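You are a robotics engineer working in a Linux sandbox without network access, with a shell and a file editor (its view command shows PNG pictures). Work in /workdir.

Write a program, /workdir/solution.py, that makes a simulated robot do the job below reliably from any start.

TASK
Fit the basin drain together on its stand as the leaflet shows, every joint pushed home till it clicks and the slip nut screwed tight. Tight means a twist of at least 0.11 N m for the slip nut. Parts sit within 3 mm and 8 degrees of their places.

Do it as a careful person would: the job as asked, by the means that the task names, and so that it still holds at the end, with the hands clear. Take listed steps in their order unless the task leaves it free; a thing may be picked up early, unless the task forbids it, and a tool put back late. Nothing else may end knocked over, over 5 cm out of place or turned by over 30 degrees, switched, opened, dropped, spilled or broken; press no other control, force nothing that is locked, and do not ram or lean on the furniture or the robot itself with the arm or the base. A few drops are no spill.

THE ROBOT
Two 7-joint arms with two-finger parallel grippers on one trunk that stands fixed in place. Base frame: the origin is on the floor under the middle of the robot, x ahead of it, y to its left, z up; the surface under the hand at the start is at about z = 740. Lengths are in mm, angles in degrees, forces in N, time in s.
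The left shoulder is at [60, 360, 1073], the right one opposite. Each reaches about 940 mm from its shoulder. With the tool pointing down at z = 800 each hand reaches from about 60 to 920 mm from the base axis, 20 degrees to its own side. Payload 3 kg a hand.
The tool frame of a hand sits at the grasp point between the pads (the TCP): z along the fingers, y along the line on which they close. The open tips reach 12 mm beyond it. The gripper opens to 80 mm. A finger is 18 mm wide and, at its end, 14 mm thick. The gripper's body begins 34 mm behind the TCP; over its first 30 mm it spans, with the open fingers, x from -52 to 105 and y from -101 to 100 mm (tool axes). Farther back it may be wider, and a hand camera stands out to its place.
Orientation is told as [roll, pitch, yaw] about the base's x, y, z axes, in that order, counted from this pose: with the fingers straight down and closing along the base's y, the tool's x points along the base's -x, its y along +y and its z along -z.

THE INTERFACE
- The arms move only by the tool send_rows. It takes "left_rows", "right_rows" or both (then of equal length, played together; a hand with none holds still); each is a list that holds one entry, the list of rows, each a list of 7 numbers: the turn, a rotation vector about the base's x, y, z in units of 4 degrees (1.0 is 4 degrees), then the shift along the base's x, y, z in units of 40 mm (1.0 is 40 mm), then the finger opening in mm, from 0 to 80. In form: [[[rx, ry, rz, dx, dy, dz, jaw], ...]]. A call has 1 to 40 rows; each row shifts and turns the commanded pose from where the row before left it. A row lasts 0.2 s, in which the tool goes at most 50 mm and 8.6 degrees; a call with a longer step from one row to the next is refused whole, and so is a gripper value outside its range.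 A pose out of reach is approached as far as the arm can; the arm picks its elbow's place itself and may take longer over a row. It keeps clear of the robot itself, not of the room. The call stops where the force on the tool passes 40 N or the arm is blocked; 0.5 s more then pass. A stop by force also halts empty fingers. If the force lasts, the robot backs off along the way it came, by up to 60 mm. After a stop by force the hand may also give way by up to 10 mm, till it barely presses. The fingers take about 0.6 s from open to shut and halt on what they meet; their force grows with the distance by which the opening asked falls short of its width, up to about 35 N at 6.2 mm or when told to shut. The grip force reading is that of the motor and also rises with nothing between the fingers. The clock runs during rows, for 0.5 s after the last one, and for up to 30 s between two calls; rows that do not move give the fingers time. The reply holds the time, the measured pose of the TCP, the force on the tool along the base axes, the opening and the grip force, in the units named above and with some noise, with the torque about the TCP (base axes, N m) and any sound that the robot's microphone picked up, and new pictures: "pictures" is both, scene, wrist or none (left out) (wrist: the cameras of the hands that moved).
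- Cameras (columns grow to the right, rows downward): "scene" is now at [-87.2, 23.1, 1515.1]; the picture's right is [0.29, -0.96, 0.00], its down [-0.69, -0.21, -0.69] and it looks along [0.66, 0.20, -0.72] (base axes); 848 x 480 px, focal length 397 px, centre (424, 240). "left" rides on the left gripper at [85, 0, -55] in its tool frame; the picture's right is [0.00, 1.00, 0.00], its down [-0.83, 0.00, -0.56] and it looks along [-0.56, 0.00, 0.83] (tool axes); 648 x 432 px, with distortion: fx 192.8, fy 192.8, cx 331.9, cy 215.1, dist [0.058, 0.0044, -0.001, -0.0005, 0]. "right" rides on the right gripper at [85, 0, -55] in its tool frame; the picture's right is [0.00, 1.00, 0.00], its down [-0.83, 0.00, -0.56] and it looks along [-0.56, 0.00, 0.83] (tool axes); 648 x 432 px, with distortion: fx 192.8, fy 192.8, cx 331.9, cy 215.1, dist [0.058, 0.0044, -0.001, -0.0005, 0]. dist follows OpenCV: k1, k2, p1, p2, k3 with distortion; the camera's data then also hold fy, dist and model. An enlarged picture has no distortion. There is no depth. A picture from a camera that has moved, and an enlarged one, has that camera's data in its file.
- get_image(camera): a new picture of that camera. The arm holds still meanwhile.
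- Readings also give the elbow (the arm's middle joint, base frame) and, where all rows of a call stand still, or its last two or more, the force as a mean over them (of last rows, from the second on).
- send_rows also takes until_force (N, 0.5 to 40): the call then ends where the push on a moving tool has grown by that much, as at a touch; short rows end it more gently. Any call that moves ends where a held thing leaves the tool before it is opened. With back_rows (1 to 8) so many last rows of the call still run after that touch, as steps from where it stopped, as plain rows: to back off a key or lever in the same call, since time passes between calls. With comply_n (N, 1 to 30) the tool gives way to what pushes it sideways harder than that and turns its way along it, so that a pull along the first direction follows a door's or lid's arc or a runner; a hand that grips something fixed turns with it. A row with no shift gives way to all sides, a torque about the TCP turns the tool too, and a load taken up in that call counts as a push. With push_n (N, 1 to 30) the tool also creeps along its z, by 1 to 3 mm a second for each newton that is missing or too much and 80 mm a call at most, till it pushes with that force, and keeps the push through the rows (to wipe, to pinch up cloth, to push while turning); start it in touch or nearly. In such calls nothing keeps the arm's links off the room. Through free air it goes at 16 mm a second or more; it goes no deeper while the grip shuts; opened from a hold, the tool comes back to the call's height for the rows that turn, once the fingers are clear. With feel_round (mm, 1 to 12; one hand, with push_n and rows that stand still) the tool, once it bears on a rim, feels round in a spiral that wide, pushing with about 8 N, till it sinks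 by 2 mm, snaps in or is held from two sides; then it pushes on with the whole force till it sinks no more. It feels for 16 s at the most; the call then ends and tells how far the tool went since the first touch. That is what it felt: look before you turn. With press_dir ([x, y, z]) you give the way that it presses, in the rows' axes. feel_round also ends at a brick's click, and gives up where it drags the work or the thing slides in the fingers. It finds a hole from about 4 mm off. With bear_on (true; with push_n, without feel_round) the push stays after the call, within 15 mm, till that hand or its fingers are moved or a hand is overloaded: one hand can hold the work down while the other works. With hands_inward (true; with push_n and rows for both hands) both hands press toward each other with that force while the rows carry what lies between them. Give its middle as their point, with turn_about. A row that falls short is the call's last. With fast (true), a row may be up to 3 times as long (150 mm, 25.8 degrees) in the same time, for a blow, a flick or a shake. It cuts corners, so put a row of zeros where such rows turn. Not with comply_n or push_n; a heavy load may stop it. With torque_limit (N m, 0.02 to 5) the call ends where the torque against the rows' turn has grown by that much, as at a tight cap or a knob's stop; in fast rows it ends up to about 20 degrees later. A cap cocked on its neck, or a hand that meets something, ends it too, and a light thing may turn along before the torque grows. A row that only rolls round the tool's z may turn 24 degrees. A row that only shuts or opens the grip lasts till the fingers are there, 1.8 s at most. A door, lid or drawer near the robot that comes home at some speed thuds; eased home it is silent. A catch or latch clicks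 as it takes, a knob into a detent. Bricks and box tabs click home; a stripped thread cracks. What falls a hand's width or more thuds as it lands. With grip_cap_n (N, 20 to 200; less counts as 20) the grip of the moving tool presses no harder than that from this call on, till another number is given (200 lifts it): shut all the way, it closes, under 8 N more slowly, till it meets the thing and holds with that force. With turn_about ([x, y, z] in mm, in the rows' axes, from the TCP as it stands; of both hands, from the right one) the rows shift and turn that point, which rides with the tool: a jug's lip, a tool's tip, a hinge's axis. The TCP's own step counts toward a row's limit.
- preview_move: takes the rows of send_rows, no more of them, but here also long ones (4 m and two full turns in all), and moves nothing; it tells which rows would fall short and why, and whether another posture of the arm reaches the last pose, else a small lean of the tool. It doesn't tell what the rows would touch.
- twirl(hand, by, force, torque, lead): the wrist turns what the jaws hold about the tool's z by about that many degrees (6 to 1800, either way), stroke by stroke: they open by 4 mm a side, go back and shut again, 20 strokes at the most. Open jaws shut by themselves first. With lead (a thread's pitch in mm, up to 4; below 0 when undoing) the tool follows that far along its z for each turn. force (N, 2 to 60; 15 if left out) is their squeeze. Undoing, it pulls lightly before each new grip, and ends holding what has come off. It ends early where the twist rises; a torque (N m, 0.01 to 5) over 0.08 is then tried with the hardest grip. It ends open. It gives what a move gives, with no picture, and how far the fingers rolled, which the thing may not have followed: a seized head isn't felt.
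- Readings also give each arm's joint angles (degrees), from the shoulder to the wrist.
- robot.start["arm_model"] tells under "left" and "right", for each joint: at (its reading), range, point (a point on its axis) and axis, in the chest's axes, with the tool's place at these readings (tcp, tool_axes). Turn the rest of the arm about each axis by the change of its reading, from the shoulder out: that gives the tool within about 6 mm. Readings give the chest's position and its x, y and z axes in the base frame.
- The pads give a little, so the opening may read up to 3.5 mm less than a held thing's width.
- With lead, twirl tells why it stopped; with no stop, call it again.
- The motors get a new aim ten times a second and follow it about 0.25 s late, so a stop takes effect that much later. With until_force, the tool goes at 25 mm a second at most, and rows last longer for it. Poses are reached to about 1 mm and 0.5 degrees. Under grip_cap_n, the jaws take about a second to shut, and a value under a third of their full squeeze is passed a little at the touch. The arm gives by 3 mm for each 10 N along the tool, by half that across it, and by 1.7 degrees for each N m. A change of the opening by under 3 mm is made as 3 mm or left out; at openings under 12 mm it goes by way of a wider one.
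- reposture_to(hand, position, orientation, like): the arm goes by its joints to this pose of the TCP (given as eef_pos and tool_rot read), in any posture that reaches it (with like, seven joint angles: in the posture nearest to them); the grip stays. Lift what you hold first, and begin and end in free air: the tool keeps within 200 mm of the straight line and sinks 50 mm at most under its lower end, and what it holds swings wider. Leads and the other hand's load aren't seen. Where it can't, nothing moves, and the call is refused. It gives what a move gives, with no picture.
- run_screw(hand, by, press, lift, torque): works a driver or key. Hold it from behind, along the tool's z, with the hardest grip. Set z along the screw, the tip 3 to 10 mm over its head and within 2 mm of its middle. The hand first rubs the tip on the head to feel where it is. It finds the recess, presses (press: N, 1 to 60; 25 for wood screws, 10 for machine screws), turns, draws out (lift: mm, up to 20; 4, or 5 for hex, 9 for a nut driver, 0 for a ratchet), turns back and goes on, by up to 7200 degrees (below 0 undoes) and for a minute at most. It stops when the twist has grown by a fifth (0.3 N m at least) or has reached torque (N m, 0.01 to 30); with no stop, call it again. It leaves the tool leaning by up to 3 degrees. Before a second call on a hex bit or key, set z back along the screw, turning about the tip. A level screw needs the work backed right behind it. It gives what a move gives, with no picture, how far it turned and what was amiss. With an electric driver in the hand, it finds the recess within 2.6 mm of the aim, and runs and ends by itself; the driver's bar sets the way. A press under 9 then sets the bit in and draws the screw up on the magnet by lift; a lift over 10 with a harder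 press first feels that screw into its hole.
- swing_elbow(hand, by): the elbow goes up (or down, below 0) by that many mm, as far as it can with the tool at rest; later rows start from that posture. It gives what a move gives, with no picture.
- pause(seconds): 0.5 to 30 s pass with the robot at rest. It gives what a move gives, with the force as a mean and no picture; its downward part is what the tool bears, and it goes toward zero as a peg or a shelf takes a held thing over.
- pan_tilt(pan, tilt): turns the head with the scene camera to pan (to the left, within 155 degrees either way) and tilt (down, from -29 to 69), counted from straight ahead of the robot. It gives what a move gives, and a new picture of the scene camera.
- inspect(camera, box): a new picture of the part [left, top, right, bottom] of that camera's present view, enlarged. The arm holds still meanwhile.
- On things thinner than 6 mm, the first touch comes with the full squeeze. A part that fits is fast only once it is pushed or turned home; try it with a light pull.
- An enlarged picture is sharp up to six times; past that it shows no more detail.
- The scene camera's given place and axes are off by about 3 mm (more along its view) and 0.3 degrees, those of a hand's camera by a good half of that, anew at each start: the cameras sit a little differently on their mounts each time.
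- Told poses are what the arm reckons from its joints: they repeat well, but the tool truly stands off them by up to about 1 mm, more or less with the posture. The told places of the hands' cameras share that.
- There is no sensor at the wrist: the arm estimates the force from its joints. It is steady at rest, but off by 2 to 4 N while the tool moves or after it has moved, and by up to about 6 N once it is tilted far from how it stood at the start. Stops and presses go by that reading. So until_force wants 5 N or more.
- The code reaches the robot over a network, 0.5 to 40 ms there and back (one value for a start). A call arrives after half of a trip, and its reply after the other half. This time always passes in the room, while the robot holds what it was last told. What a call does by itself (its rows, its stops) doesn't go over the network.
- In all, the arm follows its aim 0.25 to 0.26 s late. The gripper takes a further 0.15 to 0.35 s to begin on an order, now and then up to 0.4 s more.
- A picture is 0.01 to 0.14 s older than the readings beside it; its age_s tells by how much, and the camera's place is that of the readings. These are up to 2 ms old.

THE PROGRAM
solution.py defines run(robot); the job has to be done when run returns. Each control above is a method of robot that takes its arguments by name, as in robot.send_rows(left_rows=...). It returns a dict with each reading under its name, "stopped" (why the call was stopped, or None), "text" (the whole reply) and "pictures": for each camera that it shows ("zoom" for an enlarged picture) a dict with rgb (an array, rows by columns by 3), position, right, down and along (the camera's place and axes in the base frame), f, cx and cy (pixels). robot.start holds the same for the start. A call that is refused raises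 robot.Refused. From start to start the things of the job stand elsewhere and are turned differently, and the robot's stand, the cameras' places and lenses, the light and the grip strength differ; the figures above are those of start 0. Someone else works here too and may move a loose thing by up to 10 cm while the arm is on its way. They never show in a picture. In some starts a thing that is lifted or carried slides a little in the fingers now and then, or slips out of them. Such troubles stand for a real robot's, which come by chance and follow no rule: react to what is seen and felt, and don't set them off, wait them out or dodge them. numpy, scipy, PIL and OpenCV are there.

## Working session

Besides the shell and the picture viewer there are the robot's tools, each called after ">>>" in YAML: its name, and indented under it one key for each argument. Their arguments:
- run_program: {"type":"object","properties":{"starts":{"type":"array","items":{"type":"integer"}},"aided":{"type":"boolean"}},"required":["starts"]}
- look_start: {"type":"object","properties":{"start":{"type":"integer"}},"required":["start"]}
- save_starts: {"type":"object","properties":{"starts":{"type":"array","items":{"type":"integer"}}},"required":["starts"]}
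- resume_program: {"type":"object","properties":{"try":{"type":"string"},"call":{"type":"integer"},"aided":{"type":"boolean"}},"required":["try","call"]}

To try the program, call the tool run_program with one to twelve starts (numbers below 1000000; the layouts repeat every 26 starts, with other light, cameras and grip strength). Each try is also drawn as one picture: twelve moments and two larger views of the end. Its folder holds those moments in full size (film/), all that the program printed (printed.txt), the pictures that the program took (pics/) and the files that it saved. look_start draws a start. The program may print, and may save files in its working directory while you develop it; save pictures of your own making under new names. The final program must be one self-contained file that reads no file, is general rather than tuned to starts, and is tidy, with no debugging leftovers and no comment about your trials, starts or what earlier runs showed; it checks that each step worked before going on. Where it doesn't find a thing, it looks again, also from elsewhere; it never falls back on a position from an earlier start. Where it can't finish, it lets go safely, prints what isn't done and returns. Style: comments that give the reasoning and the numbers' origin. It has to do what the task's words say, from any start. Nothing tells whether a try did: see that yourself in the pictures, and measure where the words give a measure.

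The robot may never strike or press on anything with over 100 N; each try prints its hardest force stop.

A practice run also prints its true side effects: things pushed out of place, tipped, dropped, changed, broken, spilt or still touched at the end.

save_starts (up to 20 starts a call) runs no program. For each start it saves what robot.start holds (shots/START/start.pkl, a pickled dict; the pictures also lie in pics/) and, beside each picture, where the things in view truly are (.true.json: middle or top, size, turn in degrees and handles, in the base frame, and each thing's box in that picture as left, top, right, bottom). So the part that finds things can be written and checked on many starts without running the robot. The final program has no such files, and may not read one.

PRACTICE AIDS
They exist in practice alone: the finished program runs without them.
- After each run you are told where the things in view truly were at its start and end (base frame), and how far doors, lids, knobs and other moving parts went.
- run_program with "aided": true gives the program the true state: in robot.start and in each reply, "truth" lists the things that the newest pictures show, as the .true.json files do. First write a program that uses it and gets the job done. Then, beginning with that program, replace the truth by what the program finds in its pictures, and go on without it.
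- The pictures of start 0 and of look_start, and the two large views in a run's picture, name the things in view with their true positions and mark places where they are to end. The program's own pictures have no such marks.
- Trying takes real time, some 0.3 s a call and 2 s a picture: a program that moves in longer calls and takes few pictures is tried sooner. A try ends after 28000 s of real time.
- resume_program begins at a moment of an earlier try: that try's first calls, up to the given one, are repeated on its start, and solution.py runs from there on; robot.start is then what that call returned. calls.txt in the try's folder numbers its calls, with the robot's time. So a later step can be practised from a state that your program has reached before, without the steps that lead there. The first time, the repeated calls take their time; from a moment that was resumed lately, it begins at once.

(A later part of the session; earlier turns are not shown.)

```bash
cd /workdir/dev; cat b_arm.py d_plan.py
```

```text
# ------------------------------------------------------------------------------------------- arms

def hand_balls(opening):
    """The hand as balls (x, y, z, radius) in the tool frame.

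    The sizes come from pictures of one hand taken by the other.  The radii include the room wanted:
    about 1.5 mm at the fingers and 4 mm elsewhere.
    """
    w = opening / 2
    pads = [(x, s * (w + y), z, r) for s in (-1, 1)
            for x, y, z, r in [(x, 7.5, z, 8.0) for x in (-3, 3) for z in (0, 7)] + [(-7, 7.5, 11, 3.5), (7, 7.5, 11, 3.5)]]
    links = [(x, s * (w + y), z, 9.0) for s in (-1, 1) for x in (-3, 3) for y, z in ((14, -11), (20, -20), (20, -30))]
    palm = [(x, y, -40, 10.0) for x in (-12, 0, 12) for y in np.linspace(-96, 96, 17)]
    body = [(0, y, z, 25.0) for y in np.linspace(-84, 84, 7) for z in (-62, -92)]
    camera = [(92, 0, -66, 26.0), (68, 0, -78, 13.0), (46, 0, -86, 13.0)]
    back = [(-41, y, z, 15.0) for y in (-5, 5) for z in (-54, -71)]
    wrist = [(0, 0, z, 52.0) for z in range(-140, -280, -32)] + [(0, y, -132, 32.0) for y in (-64, 64)]
    return np.array(pads + links + palm + body + camera + back + wrist, float)


def hand_shape(opening):
    """What of the hand stands in its camera's way, in the tool frame."""
    w = opening / 2
    shape = Shape().box([-19, -103, -60], [19, 103, -32.5])
    for s in (-1, 1):
        shape.box([-10.5, min(s * w, s * (w + 16.5)), -6.5], [10.5, max(s * w, s * (w + 16.5)), 14.5])
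        shape.box([-12, min(s * (w + 7), s * (w + 28)), -34], [12, max(s * (w + 7), s * (w + 28)), -5])
    return shape


class Arm:
    """The kinematics of one arm, from robot.start['arm_model'].  Everything works on many postures at once."""

    def __init__(self, model, chest):
        self.zero = np.radians(model['at'])
        self.limits = np.array(model['range'], float)
        self.limits += [5, -5]
        self.limits[3, 0] = 36  # the elbow is stretched at 27 degrees, and the arm feels little there
        self.axes = unit(np.array(model['axis'], float)) @ chest[:3, :3].T
        self.points = place(chest, np.array(model['point'], float))
        self.tool = chest @ pose(Rotation.from_matrix(np.array(model['tool_axes']).T).as_matrix(), model['tcp'])
        self.skew = np.array([np.cross(a, -np.eye(3)) for a in self.axes])
        self.whim = np.zeros((3, 3))  # a cost on the tool's axes, changed so as not to fail the same way again

    def chain(self, Q):
        """The tool's poses, and each joint's axis and a point on it."""
        n = len(Q)
        R, t = np.tile(np.eye(3), (n, 1, 1)), np.zeros((n, 3))
        axes, points = np.empty((n, 7, 3)), np.empty((n, 7, 3))
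        for i, a in enumerate((np.radians(Q) - self.zero).T[:, :, None, None]):
            axes[:, i], points[:, i] = R @ self.axes[i], R @ self.points[i] + t
            R = R @ (np.eye(3) + np.sin(a) * self.skew[i] + (1 - np.cos(a)) * (self.skew[i] @ self.skew[i]))
            t = points[:, i] - R @ self.points[i]
        T = np.tile(np.eye(4), (n, 1, 1))
        T[:, :3, :3], T[:, :3, 3] = R, t
        return T @ self.tool, axes, points

    def strain(self, Q):
        """How awkward postures are (near a joint's end, elbow swung out or stretched), and the slope of that."""
        low = np.maximum(self.limits[:, 0] + 25 - Q, 0) / 25
        high = np.maximum(Q - self.limits[:, 1] + 25, 0) / 25
        weight = np.array([0, 0, 1 / 60, 0, 1 / 200, 0, 0]) ** 2
        return (low ** 2 + high ** 2 + weight * Q ** 2).sum(1), 2 * (high - low) / 25 + 2 * weight * Q

    def solve(self, goals, near=None):
        """Elbow-up postures for the tool poses goals, and which of them truly get there.

        With near, the postures that follow on from those; else the least strained ones.
        """
        if near is None:
            Q = np.tile([0.0, 20, 0, 110, 0, 60, 0], (len(goals), 1))
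            wrist = goals[:, :3, 3] - 200 * goals[:, :3, 2] - self.points[0]
            facing = heading(self.chain(Q[:1])[0][0, :3, 3] - self.points[0])
            Q[:, 0] = (np.degrees(np.arctan2(wrist[:, 1], wrist[:, 0])) - facing) * self.axes[0, 2]
            T, axes, _ = self.chain(Q)
            M = np.swapaxes(T[:, :3, :3], 1, 2) @ goals[:, :3, :3]
            roll = np.degrees(np.arctan2(M[:, 1, 0] - M[:, 0, 1], M[:, 0, 0] + M[:, 1, 1]))
            Q[:, 6] = roll * np.sign((axes[:, 6] * T[:, :3, 2]).sum(1))
        else:
            Q = np.broadcast_to(near, (len(goals), 7)).astype(float)
        rounds = 36 if near is None else 14
        for i in range(rounds + 1):
            T, axes, points = self.chain(Q)
            miss = np.hstack([(goals[:, :3, 3] - T[:, :3, 3]) / 250,
                              Rotation.from_matrix(goals[:, :3, :3] @ np.swapaxes(T[:, :3, :3], 1, 2)).as_rotvec()])
            if i == rounds:
                return Q, (norm(miss[:, :3], axis=1) < 1.0 / 250) & (norm(miss[:, 3:], axis=1) < 0.006)
            J = np.concatenate([np.cross(axes, T[:, None, :3, 3] - points) / 250, axes], 2)
            ease = np.zeros_like(Q)
            if near is None and 6 < i < rounds - 5:  # the spare freedom goes to easing the strain
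                ease = np.radians(np.clip(-250 * self.strain(Q)[1], -8, 8))
            for _ in range(2):  # the second time without the joints that would run into their ends
                rest = miss - (J * ease[:, :, None]).sum(1)
                step = np.degrees(ease + (J @ np.linalg.solve(np.swapaxes(J, 1, 2) @ J + 2e-3 * np.eye(6), rest[..., None]))[..., 0])
                free = ~((Q <= self.limits[:, 0]) & (step < 0) | (Q >= self.limits[:, 1]) & (step > 0))
                if free.all():
                    break
                J, ease = J * free[:, :, None], ease * free
            Q = Q + step / np.maximum(np.abs(step).max(1, keepdims=True) / 25, 1)
            if near is None and i <= 6:  # the last joint may go round either way
                middle = self.limits[6].mean()
                Q[:, 6] = (Q[:, 6] - middle + 180) % 360 - 180 + middle
                Q[:, :6] = np.clip(Q[:, :6], *self.limits[:6].T)
            else:
                Q = np.clip(Q, *self.limits.T)

    def balls(self, Q):
        """The tool's poses, and the upper arm, forearm and wrist as balls (with 10 mm of room)."""
        T, axes, p = self.chain(Q)
        shoulder, elbow, wrist = p[:, 1], p[:, 3], p[:, 5]
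        forearm = wrist + axes[:, 4] * np.sign(((elbow - wrist) * axes[:, 4]).sum(1, keepdims=True)) * 384
        spots = [((shoulder + p[:, 2]) / 2, 80), (p[:, 2], 80), (elbow + 45 * axes[:, 3], 85), (elbow - 45 * axes[:, 3], 85)]
        spots += [(forearm + (wrist - forearm) * s, 72) for s in (0.0, 0.2, 0.4)]
        spots += [(forearm + (wrist - forearm) * s + side * out * axes[:, 5], 62)
                  for s, out in ((0.6, 45), (0.8, 70), (1.0, 75)) for side in (-1, 1)]
        spots += [(wrist, 66)]
        return T, np.stack([np.hstack([c, np.full((len(Q), 1), r)]) for c, r in spots], 1)


# --------------------------------------------------------------------------------------- planning

class Joint:
    """A part's seat in the stand's frame, the way it goes there, onto what, and how far it is from first touch to home."""

    def __init__(self, seat, way, onto, depth=SOCKET, clicks=True):
        self.seat, self.way, self.onto, self.depth, self.clicks, self.level = seat, way, onto, depth, clicks, way[2] == 0

    def mouth(self, part):
        """The point of the joint's axis at which the part's leading end first touches."""
        return self.seat[:3, 3] + self.way * ((part.skin @ self.seat[:3, :3].T @ self.way).max() - self.depth)


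# In the leaflet's order.  Each seat follows from the one before, the parts' lengths and the depth of a socket.
JOINTS = {
    'medium pipe': Joint(shift([0, 0, 67]), -EZ, 'stand'),
    'tee': Joint(shift([0, 0, 142]), -EZ, 'medium pipe'),
    'long pipe': Joint(shift([94, 0, 149.2]) @ turn(EY, 90), -EX, 'tee'),
    'trap': Joint(shift([126, 0, 149.2]), -EX, 'long pipe'),
    'adapter': Joint(shift([243, 0, 109.1]), -EZ, 'trap'),
    'tailpiece': Joint(shift([243, 0, 170]), -EZ, 'adapter', 40, clicks=False),
    'slip nut': Joint(shift([243, 0, 190]), -EZ, 'tailpiece', 22, clicks=False),  # from there it falls onto the thread
    'short pipe': Joint(shift([0, 0, 208]), -EZ, 'tee'),
    'cap': Joint(shift([0, 0, 221]), -EZ, 'short pipe', 16),
}
NUT_LOOSE = shift([243, 0, 150])  # where the nut comes to rest on the thread
NUT_PITCH, NUT_TRAVEL = 2.2, 6.5  # it seats after three turns
NUT_AHEAD, NUT_OPEN = 7.0, 64.0   # the nut's axis lies that far beyond the TCP; the opening clears its ribs by 4.5 mm
STAND_OFF = 22.0  # between two parts while the hand looks at their joint
HOVER = 85.0      # the hand looks at a part from this far back: there its camera's axis meets the fingers'
LEAN = 100.0      # how far from straight down the fingers may point
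SECOND_GRASP = 2.5  # what putting a part down in between costs; 1 is about a joint at the end of its range
SLACK = 2.5       # what a plan may be off when its part has been measured again
BACK_OFF = 50.0   # then the fingers are clear of what they let go


def backed(T, by):
    return T @ shift(-by * EZ)


def open_for(width):
    return min(80.0, width + 20.0)


def balls_at(T, balls):
    return np.concatenate([place(T, balls[:, :3]), np.broadcast_to(balls[:, 3:], (len(T), len(balls), 1))], 2)


class Balls:
    """An arm in one posture, as a thing in the other's way."""

    def __init__(self, balls):
        self.middles, self.radii = balls[:, :3], balls[:, 3]

    def skin(self):
        return np.vstack([self.middles - self.radii[:, None], self.middles + self.radii[:, None]])

    def distance(self, P):
        return (cdist(P, self.middles) - self.radii).min(1)


class Room:
    """What an arm must keep clear of: things (Shape or Balls), the wall on the left, and the bench.

    slack: how much of the room wanted may be given up.
    """

    def __init__(self, things, wall=np.inf, slack=0.0, floor=BENCH_Z):
        self.wall, self.slack, self.floor = wall, slack, floor - slack
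        self.things = [(thing, skin.min(0), skin.max(0)) for thing in things for skin in [thing.skin()]]

    def clearance(self, balls):
        """For n sets of balls (n x m x 4), the room that each has; what is over 30 mm is not told apart."""
        P, r = balls[..., :3].reshape(-1, 3), balls[..., 3].ravel()
        room = np.minimum(self.wall - P[:, 1] - r, 30)
        lowest, highest = np.ascontiguousarray(P.T - r - 30), np.ascontiguousarray(P.T + r + 30)
        for thing, low, high in self.things:
            near = np.flatnonzero((lowest < high[:, None]).all(0) & (highest > low[:, None]).all(0))
            room[near] = np.minimum(room[near], thing.distance(P[near]) - r[near])
        room = np.minimum(room + self.slack, 5 * (P[:, 2] - r - self.floor))  # the bench's height is surer than the rest
        return room.reshape(balls.shape[:2]).min(1)

    def around(self, T, balls):
        """The room that the balls have when carried to each of the poses T; in batches, to spare the memory."""
        return np.concatenate([self.clearance(balls_at(some, balls)) for some in np.array_split(T, 1 + len(T) // 100)])


class Grasps:
    """All ways to hold a part, as the tool's poses in its frame, and the widths.

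    Grasps of one kind differ only by a spin or a reversal that leaves the part looking the same.
    """

    def __init__(self, part):
        # The pads' middle is 4 mm beyond the TCP.  The trap has only one hold, and lies far out: it needs more choice.
        step, backs = (7.5, (4, 9)) if part is PARTS['trap'] else (15, (3,))
        steps = np.arange(0, 360, step)
        poses, widths, alone = [], [], Room([part.shape], floor=-np.inf)
        for point, axis, width in part.holds:
            y = square_to(axis)[0]
            first = pose(np.column_stack([np.cross(y, axis), y, axis]), point)
            tools = np.array([first @ turn(EZ, a) for a in steps])[:, None] @ np.array([turn(EY, a) for a in steps])
            tools = np.array([backed(tools, back) for back in backs]).reshape(-1, 4, 4)
            for back, opening in ((0, width + 2), (0, open_for(width)), (20, open_for(width)), (40, open_for(width))):
                tools = tools[alone.around(backed(tools, back), hand_balls(opening)) > 0]
            poses.append(tools)
            widths += [width] * len(tools)
        self.poses, self.widths = np.concatenate(poses), np.array(widths)
        self.kinds = np.arange(len(self.poses))
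        self.alike = np.eye(4)[None]
        if part.is_round:
            traits = self.poses[:, 2] * (np.sign(self.poses[:, 2, 3:]) if part.reversible else 1)
            self.kinds = np.unique(np.round(traits, 2) + 0.0, axis=0, return_inverse=True)[1].ravel()
            self.alike = np.array([turn(EZ, a) @ end for a in steps for end in [UPRIGHT, UPSIDE_DOWN][:1 + part.reversible]])

    def by_kind(self, costs):
        """The least cost of each kind, along the last axis."""
        best = np.full((self.kinds.max() + 1, *costs.shape[:-1]), np.inf)
        np.minimum.at(best, self.kinds, costs.T)
        return best.T

    def over_bench(self, T):
        """Which grasps the bench itself allows on the part at T."""
        tools = T @ self.poses
        return (Room([]).around(tools, hand_balls(open_for(self.widths.min()))) > 0) & (-tools[:, 2, 2] > np.cos(np.radians(LEAN)))


@functools.cache
def grasps_of(name):
    return Grasps(PARTS[name])


@functools.cache
def load_balls(part):
    """Points on the part, some 10 mm apart at the least."""
    skin = part.skin[np.unique(np.round(part.skin / 14), axis=0, return_index=True)[1]]
    return np.hstack([skin, np.zeros((len(skin), 1))])


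def rate(arm, room, stations):
    """The cost of n ways of doing a thing (inf: can't be done), and the arm's posture at the first station of each.

    stations: the tool's poses (n x 4 x 4) and its balls, for each place that the hand goes through
    in straight moves.
    """
    down = -stations[0][0][:, 2, 2]
    costs, postures = np.full(len(down), np.inf), np.zeros((len(down), 7))
    live = np.flatnonzero(down > np.cos(np.radians(LEAN)))
    gaps = np.full(len(down), 30.0)
    for tools, balls in stations[::-1]:
        if len(live):
            gaps[live] = np.minimum(gaps[live], room.around(tools[live], balls))
            live = live[gaps[live] > 0]
    strain, Q = np.zeros(len(down)), None
    for tools, _ in stations:
        if not len(live):
            return costs, postures
        first = Q is None
        Q, reached = arm.solve(tools[live], Q)
        if first:
            postures[live] = Q
        gaps[live] = np.minimum(gaps[live], room.clearance(arm.balls(Q)[1]))
        strain[live] = np.maximum(strain[live], arm.strain(Q)[0])
        good = reached & (gaps[live] > 0)
        live, Q = live[good], Q[good]
    whims = (stations[0][0][:, :3, :3] * arm.whim).sum((1, 2))
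    costs[live] = (strain + 1.5 * np.exp(-gaps.clip(0) / 5) + 0.6 * (1 - down) + whims)[live]
    return costs, postures


def pick_stations(tools, width):
    """Looking, coming in, and lifted; putting a part down is the same backwards."""
    wide = hand_balls(open_for(width))
    return [(backed(tools, HOVER), wide), (backed(tools, HOVER / 2), wide), (tools, wide), (moved(tools, 40 * EZ), hand_balls(width))]


def fit_stations(tools, width, way, depth):
    """Looking at the joint, half way, home, let go and backed off."""
    shut, loose = hand_balls(width + 2), hand_balls(width + 14)
    far = -(depth + STAND_OFF) * way
    return [(moved(tools, far), shut), (moved(tools, far / 2), shut), (tools, shut), (tools, loose),
            (backed(tools, BACK_OFF / 2), loose), (backed(tools, BACK_OFF), loose)]


def rate_grasps(arm, room, grasps, places, stations, tried=True):
    """rate() for the grasps of a part (columns) at each of some places (rows)."""
    costs, postures = np.full((len(places), len(grasps.poses)), np.inf), np.zeros((len(places), len(grasps.poses), 7))
    for width in np.unique(grasps.widths):
        these = (grasps.widths == width) & tried
        tools = places[:, None] @ grasps.poses[these]
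        found = rate(arm, room, stations(tools.reshape(-1, 4, 4), width))
        costs[:, these], postures[:, these] = found[0].reshape(tools.shape[:2]), found[1].reshape(*tools.shape[:2], 7)
    return costs, postures


def spare_places(room, part, front):
    """For each of the part's rests, poses to put it down in: at the clearest spot of each strip of the bench."""
    spots = []
    for y in np.arange(-220, room.wall - 200, 150):
        grid = np.mgrid[front + part.size:800:15, y:y + 150:15, 0:1].reshape(3, -1).T
        free = np.min([shape.distance(grid + (BENCH_Z + 20) * EZ) for shape, _, _ in room.things], axis=0)
        spots.append(grid[(np.minimum(free, part.size + 80) - 0.12 * grid[:, 0]).argmax()])  # near is better than far
    for lies in part.lies(30):
        places = np.array([moved(lie, spot) for spot in spots for lie in lies])
        yield places[room.around(moved(places, 8 * EZ), load_balls(part)) > 15]


def via_bench(arms, rooms, name, front, before, after):
    """Ways to put the part down and take it anew: the places, and for each hand the cost by place and kind of grasp.

    before, after: for each hand and kind of grasp, the cost up to the put-down, and from the new pick on.
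    """
    part, grasps = PARTS[name], grasps_of(name)

    def at_places(hand, places, flat, elsewhere):
        """For some 30 of the kinds, spread over the cheaper ones: what they cost at each place, and elsewhere."""
        kinds = np.unique(grasps.kinds[flat & np.isfinite(elsewhere[grasps.kinds])])
        kinds = kinds[np.argsort(elsewhere[kinds])][:90]
        tried = flat & np.isin(grasps.kinds, kinds[::1 + len(kinds) // 35])
        return grasps.by_kind(rate_grasps(arms[hand], rooms[hand], grasps, places, pick_stations, tried)[0]) + elsewhere

    found, costs = [], {hand: [] for hand in arms}
    for rest, places in zip(part.rests, spare_places(rooms['left'], part, front)):
        flat = grasps.over_bench(rest)
        if any(np.isfinite(before[hand][grasps.kinds[flat]]).any() for hand in arms):
            onward = np.min([at_places(hand, places, flat, after[hand]).min(1) for hand in arms], axis=0)
            onward += SECOND_GRASP + (part.is_round and abs(rest[2, 2]) < 0.9)  # on its side it may roll
            found.append(places[np.isfinite(onward)])
            for hand in arms:
                costs[hand].append(at_places(hand, found[-1], flat, before[hand]) + onward[np.isfinite(onward), None])
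    nowhere = np.full((1, grasps.kinds.max() + 1), np.inf)
    return np.concatenate(found + [UPRIGHT[None]]), {hand: np.vstack(costs[hand] + [nowhere]) for hand in arms}


def plan_pick(arms, rooms, name, T, fit_costs, front):
    """Chooses how to take the part that lies at T: (hand, grasp, posture at the hover, poses to put it down in).

    fit_costs tells for each hand what it costs to fit the part in each kind of grasp.  Where no
    grasp serves both for taking and for fitting, the part is put down another way in between.
    """
    grasps = grasps_of(name)
    picks, postures = {}, {}
    for hand, arm in arms.items():
        (picks[hand],), (postures[hand],) = rate_grasps(arm, rooms[hand], grasps, T[None], pick_stations)
    takes = {hand: grasps.by_kind(picks[hand]) for hand in arms}

    def by_way_of_bench(after):
        places, costs = via_bench(arms, rooms, name, front, takes, after)
        return [(table.min(), hand, kind, places[np.argsort(table[:, kind])[:min(6, np.isfinite(table[:, kind]).sum())]])
                for hand, table in costs.items() for kind in [table.min(0).argmin()]]

    plans = [(costs.min(), hand, costs.argmin(), None) for hand in arms for costs in [takes[hand] + fit_costs[hand]]]
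    if min(plan[0] for plan in plans) > SECOND_GRASP:
        plans += by_way_of_bench(fit_costs)
    if min(plan[0] for plan in plans) == np.inf:  # twice, then: the first time just to bring other grasps within reach
        anyhow = grasps.by_kind(np.where(grasps.over_bench(T), 0, np.inf))
        later = via_bench(arms, rooms, name, front, dict.fromkeys(arms, anyhow), fit_costs)[1]
        plans += by_way_of_bench({hand: later[hand].min(0) for hand in arms})
    cost, hand, kind, places = min(plans, key=lambda plan: plan[0])
    index = np.where(grasps.kinds == kind, picks[hand], np.inf).argmin()
    return None if np.isinf(cost) else (hand, index, postures[hand][index], places)


def plan_strokes(arms, rooms, centre):
    """Chooses how to turn the nut about the point centre: (hand, first pose of the tool, arc, posture at the hover).

    The tailpiece stands 65 mm proud of the nut, and the gripper's body begins 34 mm behind the
    pads.  So the hand can't come from above and roll: it comes from the side and swings round.
    """
    tools = np.array([shift(centre) @ turn(EZ, a) @ pose(TOOL_DOWN) @ turn(EY, lean) @ shift(-NUT_AHEAD * EZ)
                      for lean in (-82, -74, -66, 66, 74, 82) for a in np.arange(0, 360, 7.5)])
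    balls, plans = hand_balls(NUT_OPEN), []
    for hand, arm in arms.items():
        for arc in (90, 75, 60, 45, 30):
            swung = [turn(EZ, -a, centre) @ tools for a in range(0, arc + 1, 15)]
            path = [backed(tools, HOVER), backed(tools, HOVER / 2), *swung, *(moved(T, -NUT_TRAVEL * EZ) for T in swung[::-1])]
            costs, postures = rate(arm, rooms[hand], [(T, balls) for T in path])
            plans.append((costs.min() + 120 / arc, hand, tools[costs.argmin()], arc, postures[costs.argmin()]))
    cost, *plan = min(plans, key=lambda plan: plan[0])
    return None if np.isinf(cost) else plan


def plan_drag(arms, rooms, T, front):
    """Chooses how to draw the trap at T nearer: (hand, the tool's pose in the trap's frame, the pull, posture at the hover).

    The shut fingers, 29 mm across, rest between the legs of its U, 17 mm above their axes.
    """
    trap, side = PARTS['trap'], np.sign(T[2, 1])
    holds = np.array([shift([84, 17 * side, -60]) @ pose(np.column_stack([-end * EZ * side, end * EX, -side * EY])) @ turn(EY, lean)
                      @ shift(-13 * EZ) for end in (-1, 1) for lean in (-30, -15, 0, 15, 30)])
    plans = [(np.inf,)]
    for pull in (turn(EZ, angle)[:3, 0] * -by for angle in (-60, -30, 0, 30, 60) for by in (40, 70)):
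        swept = np.array([moved(T, share * pull + 8 * EZ) for share in (0.5, 1.0)])
        for hand, arm in arms.items():
            if rooms[hand].around(swept, load_balls(trap)).min() > 8 and place(swept[1], trap.middle[None])[0, 0] > front + 50:
                path = [backed(T @ holds, HOVER), T @ holds, moved(T @ holds, pull)]
                costs, postures = rate(arm, rooms[hand], [(tools, hand_balls(0)) for tools in path])
                plans.append((costs.min() + pull[0] / 30, hand, holds[costs.argmin()], pull, postures[costs.argmin()]))
    cost, *plan = min(plans, key=lambda plan: plan[0])
    return None if np.isinf(cost) else plan


def find_route(arm, room, start, goal, balls):
    """Postures that lead from start to goal by straight moves of the joints, or None.  balls: the hand and its load."""
    def sweep(Q):
        tools, links = arm.balls(Q)
        return tools[:, :3, 3], np.minimum(room.clearance(links), room.around(tools, balls))

    ends, spare = sweep(np.array([start, goal]))

    def is_free(a, b):
        spots, gaps = sweep(np.linspace(a, b, 3 + int(np.abs(b - a).max() / 1.5)))
        # 18 mm of room, but near either end only what is there.
        return (gaps >= np.minimum((spare - 2 + 0.15 * cdist(spots, ends)).min(1), 18)).all()

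    def raised(q, by):
        """A hand that is far out also has to come nearer for that."""
        T = arm.chain(q[None])[0]
        out = (T[0, :3, 3] - arm.points[0]) * [1, 1, 0]
        return arm.solve(moved(T, by * (EZ - 0.3 * ramp(norm(out), 600, 720) * unit(out))), q)[0][0]

    heights = (0, 50, 110, 200)
    firsts, lasts = ([raised(q, h) if h else q for h in heights] for q in (start, goal))
    firsts = [(h, q) for h, q in zip(heights, firsts) if is_free(start, q)]
    lasts = [(h, q) for h, q in zip(heights, lasts) if is_free(q, goal)]
    pairs = sorted(((h + k, a, b) for h, a in firsts for k, b in lasts), key=lambda pair: pair[0])
    for _, a, b in pairs:
        if is_free(a, b):
            return [a, b, goal]
    scatter = np.random.default_rng(0)
    for _, a, b in pairs[::-1] * 8:
        between_them = np.clip(raised((a + b) / 2, 120) + scatter.normal(0, 20, 7), *arm.limits.T)
        if is_free(a, between_them) and is_free(between_them, b):
            return [a, between_them, b, goal]
    return None
```

```bash
cd /workdir/dev; sed -n 1,370p e_job.py
```

```text
# ------------------------------------------------------------------------------------------ robot

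class Trouble(Exception):
    """A step did not work out; the job takes a fresh look and tries again."""


HANDS = ('left', 'right')
LEAN_IN = 0.2
PARKED = {'left': (450, 480, 1170), 'right': (450, -330, 1150)}  # there neither arm hides the bench from the head


def other(hand):
    return HANDS[hand == 'left']


class Load:
    """A part in a hand: hold is its pose in the tool frame, width the one at which it is gripped."""

    def __init__(self, hand, name, hold, width):
        self.hand, self.name, self.hold, self.width, self.part = hand, name, hold, width, PARTS[name]

    def balls(self):
        return balls_at(self.hold[None], load_balls(self.part))[0]


class Body:
    """The robot's calls, in terms of poses."""

    def __init__(self, robot):
        self.robot, self.now = robot, dict(robot.start)
        chest = pose(np.array(self.now['chest axes']).T, self.now['chest position'])
        self.arms = {hand: Arm(self.now['arm_model'][hand], chest) for hand in HANDS}
        self.lenses = dict(self.now['pictures'])
        self.mounts = {hand: inv(self.tool(hand)) @ self.camera_pose(hand) for hand in HANDS}
        self.jaws = {hand: 80.0 for hand in HANDS}
        self.load = None
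        self.heard = ''  # the sounds since this was last emptied

    def camera_pose(self, camera):
        lens = self.lenses[camera]
        return pose(np.array([lens['right'], lens['down'], lens['along']]).T, lens['position'])

    def tool(self, hand):
        R = Rotation.from_euler('xyz', self.now[hand + '_tool_rot'], degrees=True).as_matrix()
        return pose(R @ TOOL_DOWN, self.now[hand + '_eef_pos'])

    def joints(self, hand):
        return np.array(self.now[hand + '_joint angles'], float)

    def width(self, hand):
        return float(self.now[hand + '_grip_width'])

    def carries(self, hand):
        return self.load is not None and self.load.hand == hand

    def carried(self):
        """The pose of the part that is being carried."""
        return self.tool(self.load.hand) @ self.load.hold

    def hand_balls(self, hand):
        return np.vstack([hand_balls(self.width(hand))] + ([self.load.balls()] if self.carries(hand) else []))

    def balls(self, hand, Q=None):
        """The arm, its hand and its load as balls, as they stand or in each of the postures Q."""
        tools, links = self.arms[hand].balls(self.joints(hand)[None] if Q is None else Q)
        return np.concatenate([links, balls_at(tools, self.hand_balls(hand))], 1)

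    def call(self, control, **arguments):
        try:
            reply = getattr(self.robot, control)(**arguments)
        except self.robot.Refused as refusal:
            raise Trouble(f'{control} was refused: {refusal}') from None
        self.now.update(reply)
        self.heard += ''.join(line for line in reply['text'].splitlines() if line.startswith('heard'))
        if self.load and self.width(self.load.hand) < self.load.width - 12:
            self.load = None
            raise Trouble('the part slipped out of the fingers')
        return reply

    def rows(self, hand, count, turn_by=np.zeros(3), shift_by=np.zeros(3), **options):
        row = [*map(float, turn_by / 4 / count), *map(float, shift_by / 40 / count), float(self.jaws[hand])]
        return self.call('send_rows', **{hand + '_rows': [[row] * count]}, pictures='none', **options)

    def move(self, hand, T, pace=20.0, about=np.zeros(3), **options):
        """Straight to the pose T, by pace mm or 6 degrees a row; tells why the move was stopped, if it was.

        about: the point of the tool frame that goes straight while the tool turns.
        """
        tool = self.tool(hand)
        shift_by, turn_by = gap(tool @ shift(about), T @ shift(about))
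        count = int(np.clip(np.ceil(max(norm(shift_by) / pace, norm(turn_by) / 6)), 1, 40))
        if about.any():
            options['turn_about'] = (tool[:3, :3] @ about).tolist()
        return self.rows(hand, count, turn_by, shift_by, **options)['stopped']

    def aim(self, hand, T, within=0.6, tries=2):
        """Takes out what is left after a move, which ends up to 1 mm and 0.5 degrees off; a degree counts as 2 mm."""
        for _ in range(tries):
            shift_by, turn_by = gap(self.tool(hand), T)
            if max(norm(shift_by), 2 * norm(turn_by)) > within:
                self.move(hand, T)

    def set_jaws(self, hand, opening):
        if opening > 0 and self.carries(hand):
            self.load = None
        if opening != self.jaws[hand]:
            self.jaws[hand] = opening
            self.rows(hand, 1)

    def grip(self, hand, width):
        self.set_jaws(hand, 0)
        if not -5 < self.width(hand) - width < 2:  # the pads give by up to 3.5 mm
            raise Trouble('the fingers did not close on the part')

    def press(self, hand, way, force, count, **options):
        """An arm that presses down also thrusts outward, by 0.4 of the force; leaning the way inward takes that out."""
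        outward = unit((self.tool(hand)[:3, 3] - self.arms[hand].points[0]) * [1, 1, 0])
        self.rows(hand, count, push_n=force, press_dir=unit(way + LEAN_IN * way[2] * outward).tolist(), **options)

    def swing(self, hand, q):
        """To the posture q, in pieces short enough for the arm to go straight in its joints."""
        start = self.joints(hand)
        change = np.abs(q - start)
        for posture in np.linspace(start, q, 2 + int(change[:6].max() / 50))[1:] if change.max() > 3.5 else ():
            T = self.arms[hand].chain(posture[None])[0][0]
            R = T[:3, :3] @ TOOL_DOWN
            angles = [heading(R[2, :0:-1]), -float(np.degrees(np.arcsin(np.clip(R[2, 0], -1, 1)))), heading(R[:, 0])]
            reply = self.call('reposture_to', hand=hand, position=T[:3, 3].tolist(), orientation=angles, like=posture.tolist())
            if reply['stopped']:
                raise Trouble(reply['stopped'])

    def enlarge(self, camera, low, high):
        """The enlarged picture of what lies between two directions (right, down; per unit of depth)."""
        lens = self.lenses[camera]
        size = lens['rgb'].shape[1::-1]
        low, high = (np.clip(np.array([lens['cx'], lens['cy']]) + lens['f'] * np.array(d), 0, size) for d in (low, high))
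        if (high - low).min() < 20:
            raise Trouble('the camera does not see that place')
        return self.call('inspect', camera=camera, box=[int(c) for c in (*low, *high)])['pictures']['zoom']

    def look(self, hand, P, margin):
        """A view of the hand's camera that holds the points P with margin mm round them."""
        q = place(inv(self.tool(hand) @ self.mounts[hand]), P)
        depth = np.maximum(q[:, 2:], 30)
        picture = self.enlarge(hand, ((q[:, :2] - margin) / depth).min(0), ((q[:, :2] + margin) / depth).max(0))
        return View([picture], hand_shape(self.width(hand) + 1).at(self.tool(hand)))

    def overview(self):
        """The work area from the head, in two enlarged halves: about 0.9 mm a pixel."""
        if norm(np.subtract(self.now['head pan, tilt'], (0, 42))) > 1:
            self.lenses['scene'] = self.call('pan_tilt', pan=0, tilt=42)['pictures']['scene']
        return View([self.enlarge('scene', (left, -0.18), (left + 0.665, 0.196)) for left in (-0.82, -0.34)])


# -------------------------------------------------------------------------------------- workplace

FOUND, SURE = 0.38, 0.5  # merits: what counts as having seen a part, and as leaving no doubt
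WORK_AREA = (480, -320, 1150, 830)  # of the bench, as (x, y, x, y)
LOOKOUTS = (('left', 230), ('left', 540), ('right', -90))  # each hand sees a strip of it 440 mm wide
# The surest first: what is found is left out of the picture when the next is sought.
SEARCH_ORDER = ('medium pipe', 'long pipe', 'short pipe', 'cap', 'trap', 'stand', 'tee', 'adapter', 'leaflet', 'slip nut', 'tailpiece')


class Workplace(Body):
    """Knows what stands where, and moves the arms round it."""

    def __init__(self, robot):
        super().__init__(robot)
        self.parts = dict(PARTS)  # the stand's entry grows by what is fitted
        self.at = {}              # the poses of the stand, the leaflet and the loose parts
        self.fitted = {}          # the fitted parts' poses in the stand's frame
        self.rough = set()        # what only the head has seen: its camera is off by up to 15 mm on the bench
        self.bias = np.zeros(3)   # that error, as far as the hands' cameras have shown it
        self.wall = self.front = self.stand_home = None

    def attach(self, name, seat):
        self.fitted[name] = seat
        self.parts['stand'] = make_stand(self.assembly())

    def assembly(self, *but):
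        return sum((PARTS[name].shape.at(T) for name, T in self.fitted.items() if name not in but), Shape())

    def shapes(self, *but):
        return [self.parts[name].shape.at(T) for name, T in self.at.items() if name not in but]

    def others(self, *but):
        return sum(self.shapes(*but), Shape())

    def room(self, hand, *but, also=(), slack=0.0):
        clutter = Shape().box([450, -900, BENCH_Z], [1200, -330, BENCH_Z + 100])  # somebody else's things lie there
        return Room([*self.shapes(*but), *also, clutter, Balls(self.balls(other(hand))[0])], self.wall or np.inf, slack)

    def travel(self, hand, q):
        route = find_route(self.arms[hand], self.room(hand), self.joints(hand), q, self.hand_balls(hand))
        if route is None:
            raise Trouble('no free way for the arm')
        for posture in route:
            self.swing(hand, posture)

    def park(self, hand, spot=None):
        """Takes the arm out of the head's view; but a load stays low over the bench, in case it should slip."""
        T = self.tool(hand)
        if self.wall is None and T[1, 3] > 600:  # it may start between two studs of the wall: straight out of there first
            self.move(hand, moved(T, (600 - T[1, 3]) * EY))
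        if not self.carries(hand):
            return self.travel(hand, self.arms[hand].solve(pose(TOOL_DOWN, spot or PARKED[hand])[None])[0][0])
        side = self.wall - 190 if hand == 'left' else -210
        tools = np.array([pose(R, (self.front + x, side, z)) for R in (T[:3, :3], TOOL_DOWN) for x in (120, 170) for z in range(860, 1100, 40)])
        costs, postures = rate(self.arms[hand], self.room(hand, slack=-15), [(tools, self.hand_balls(hand))])
        if np.isfinite(costs).any():
            self.travel(hand, postures[(costs + tools[:, 2, 3] / 100).argmin()])

    def find(self, view, name, area, least):
        """Searches the area for the thing, and takes it down if it shows with that merit."""
        if name != 'leaflet':  # only that stands beyond the hands' reach
            area = (*area[:2], min(area[2], 1000), area[3])
        T, merit = search(view, self.parts[name], self.others(name), area)
        if merit >= least:
            self.at[name] = T
            self.rough.add(name)

    def survey(self):
        """Parks the arms and finds every thing afresh, as somebody may have moved it; with a load, only the stand."""
        for hand in HANDS:
            self.park(hand)
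        view = self.overview()
        view.eye += self.bias
        names = ['stand'] if self.load else [name for name in SEARCH_ORDER if name not in self.fitted]
        merits = dict.fromkeys(names, 0.0)
        for name in filter(self.at.__contains__, names):
            seen, merits[name] = confirm(view, self.parts[name], self.at[name], self.others(name), reach=9.0)
            if merits[name] >= SURE and (name in self.rough or norm(gap(self.at[name], seen)[0]) > 8):
                self.at[name] = seen
                self.rough.add(name)
        for name, merit in merits.items():
            if merit < SURE:  # it keeps its old place unless it shows better elsewhere: it may just be hidden
                self.find(view, name, WORK_AREA, max(FOUND, merit + 0.1))
        if self.wall is None:
            self.wall = wall_line(view, self.others())
            self.front = self.others().skin()[:, 0].min(initial=600)
        for hand, y in LOOKOUTS:
            missing = [name for name in names if name not in self.at]
            if missing and not self.carries(hand):
                self.park(hand, (600, y, 1120))
                area = (WORK_AREA[0], y - 220, WORK_AREA[2], y + 220)
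                view = self.look(hand, np.array([[x, side, BENCH_Z] for x in (520, 950) for side in area[1::2]]), 30)
                for name in missing:
                    self.find(view, name, area, FOUND)
                self.park(hand)
        self.need('stand', 'leaflet')
        if self.stand_home is None:
            self.stand_home = self.at['stand']

    def need(self, *names):
        for name in names:
            if name not in self.at:
                raise Trouble(f'the {name} is nowhere to be seen')

    def note(self, name, T):
        """Takes down a pose seen by a hand.  What the head got wrong here, it got wrong for the neighbours too."""
        error = gap(self.at[name], T)[0] * [1, 1, 0]
        if name in self.rough and norm(error) < 18:
            self.bias += error
            self.wall += error[1]
            for neighbour in self.rough:
                self.at[neighbour] = moved(self.at[neighbour], error)
        self.rough.discard(name)
        self.at[name] = T

    def see_part(self, hand, name):
        """Refines the pose of a part on the bench with the hand's camera."""
        part, was = PARTS[name], self.at[name]
        x, y, _ = place(was, part.middle[None])[0]
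        view = self.look(hand, place(was, part.skin), 22)
        T, merit = search(view, part, self.others(name), (x - 25, y - 25, x + 26, y + 26), expected=was)
        if merit < FOUND:
            del self.at[name]
            raise Trouble(f'the {name} is not where it was')
        self.note(name, part.nearest(T, was))

    def see_stand(self, hand, near, margin=50, turned=1.0):
        """Refines the stand's pose with the hand's camera, by what lies round the points near (in its frame).

        turned: by how many degrees its heading may be off.
        """
        T = self.at['stand']
        T = shift([*T[:2, 3], BENCH_Z]) @ turn(EZ, heading(T[:3, 0]))
        view = self.look(hand, place(T, near), margin)
        others = self.others('stand') + (self.load.part.shape.at(self.carried()) if self.load else Shape())
        reach = 14.0 if 'stand' in self.rough else 7.0
        T, edges = settle(view, self.parts['stand'].shape, T, (10, 10, 2, 0.1, 0.1, turned), others, reach, pivot=place(T, near).mean(0))
        if edges < 0.4:
            raise Trouble('the stand is not where it was')
        self.note('stand', T)
        return view

    def see_joint(self, hand, name):
        """Where the part has to go, going by what it is fitted onto: the parts sit up to 2 degrees askew in each other."""
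        joint = JOINTS[name]
        if name == 'tee':  # it stays as it is turned, and half a degree is 2 mm at the trap's far end
            self.see_stand(hand, PARTS['stand'].shape.skin(), 10)
        view = self.see_stand(hand, place(joint.seat, PARTS[name].skin), turned=0.01 if name == 'tee' else 1.0)
        stand = self.at['stand']
        if joint.onto == 'stand':
            return stand @ joint.seat
        mouth, was = place(stand, joint.mouth(PARTS[name])[None]), stand @ self.fitted[joint.onto]
        others = self.others('stand') + self.assembly(joint.onto).at(stand) + PARTS[name].shape.at(self.carried())
        T = settle(view, PARTS[joint.onto].shape, was, (1.2, 1.2, 1.2, 1.5, 1.5, 1.5), others, 3.0, pivot=mouth[0])[0]
        return moved(stand @ joint.seat, (place(T @ inv(was), mouth) - mouth)[0])

    def see_hold(self):
        """Refines the load's pose in the hand, and tells whether it has shifted.

        Between flat pads a part can slide and swivel, but hardly move across them.
        """
        load, tool = self.load, self.tool(self.load.hand)
        view = self.look(load.hand, place(self.carried(), load.part.skin), 15)

        def fit(hold):
            return settle(view, load.part.shape, tool @ hold, (5, 2, 5, 1.5, 6, 3), Shape(), 7.0, tool[:3, :3], tool[:3, 3])

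        creases, guesses = view.creases(tool[:3, 3]), []
        slides = np.mgrid[-24:25:3.0, 0:1, -24:25:3.0].reshape(3, -1).T
        for angle in range(-60, 61, 4):
            hold = turn(EY, angle) @ load.hold
            P, across = view.outline(load.part.shape.at(tool @ hold), Shape())
            if len(P):
                scores = view.along_creases(creases, P[::2], across[::2], slides @ tool[:3, :3].T)
                guesses.append((scores.max(), moved(hold, slides[scores.argmax()])))
        guesses.sort(key=lambda guess: -guess[0])
        T, edges = fit(load.hold)
        slipped = max((fit(hold) for _, hold in guesses[:4]), key=lambda result: result[1], default=(T, 0.0))
        if slipped[1] > edges + 0.06:
            T, edges = slipped
        if edges < 0.4:
            raise Trouble(f'the {load.name} is not in the fingers as it was')
        shift_by, turn_by = gap(self.carried(), T)
        load.hold = inv(tool) @ load.part.nearest(T, self.carried())
        return norm(shift_by) > 3 or norm(turn_by) > 2


# -------------------------------------------------------------------------------------------- job

class Job(Workplace):
    def __init__(self, robot):
        super().__init__(robot)
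        self.retreats = {}  # for a hand that is in among things, the pose from which it came
        self.cleared = set()  # the parts that have been moved out of the way

    def approach(self, hand, T):
        """From the hover to a pose next to things: slowly, so that a touch ends the move gently."""
        self.move(hand, backed(T, HOVER - 15))
        self.retreats[hand] = self.tool(hand)
        if self.move(hand, T, until_force=14):
            raise Trouble('the hand met something on its way')
        self.aim(hand, T, 1.0)

    def let_go(self, hand):
        self.set_jaws(hand, min(80.0, self.width(hand) + 16))
        self.move(hand, backed(self.tool(hand), BACK_OFF))
        self.retreats.pop(hand, None)

    def back_away(self):
        """Brings the hands out from among things; a carried part stays in its hand."""
        for hand in sorted(self.retreats, reverse=True):
            if not self.carries(hand) and self.jaws[hand] == 0 and self.width(hand) > 10:
                self.set_jaws(hand, min(80.0, self.width(hand) + 16))
            self.move(hand, self.retreats.pop(hand), pace=8)
```

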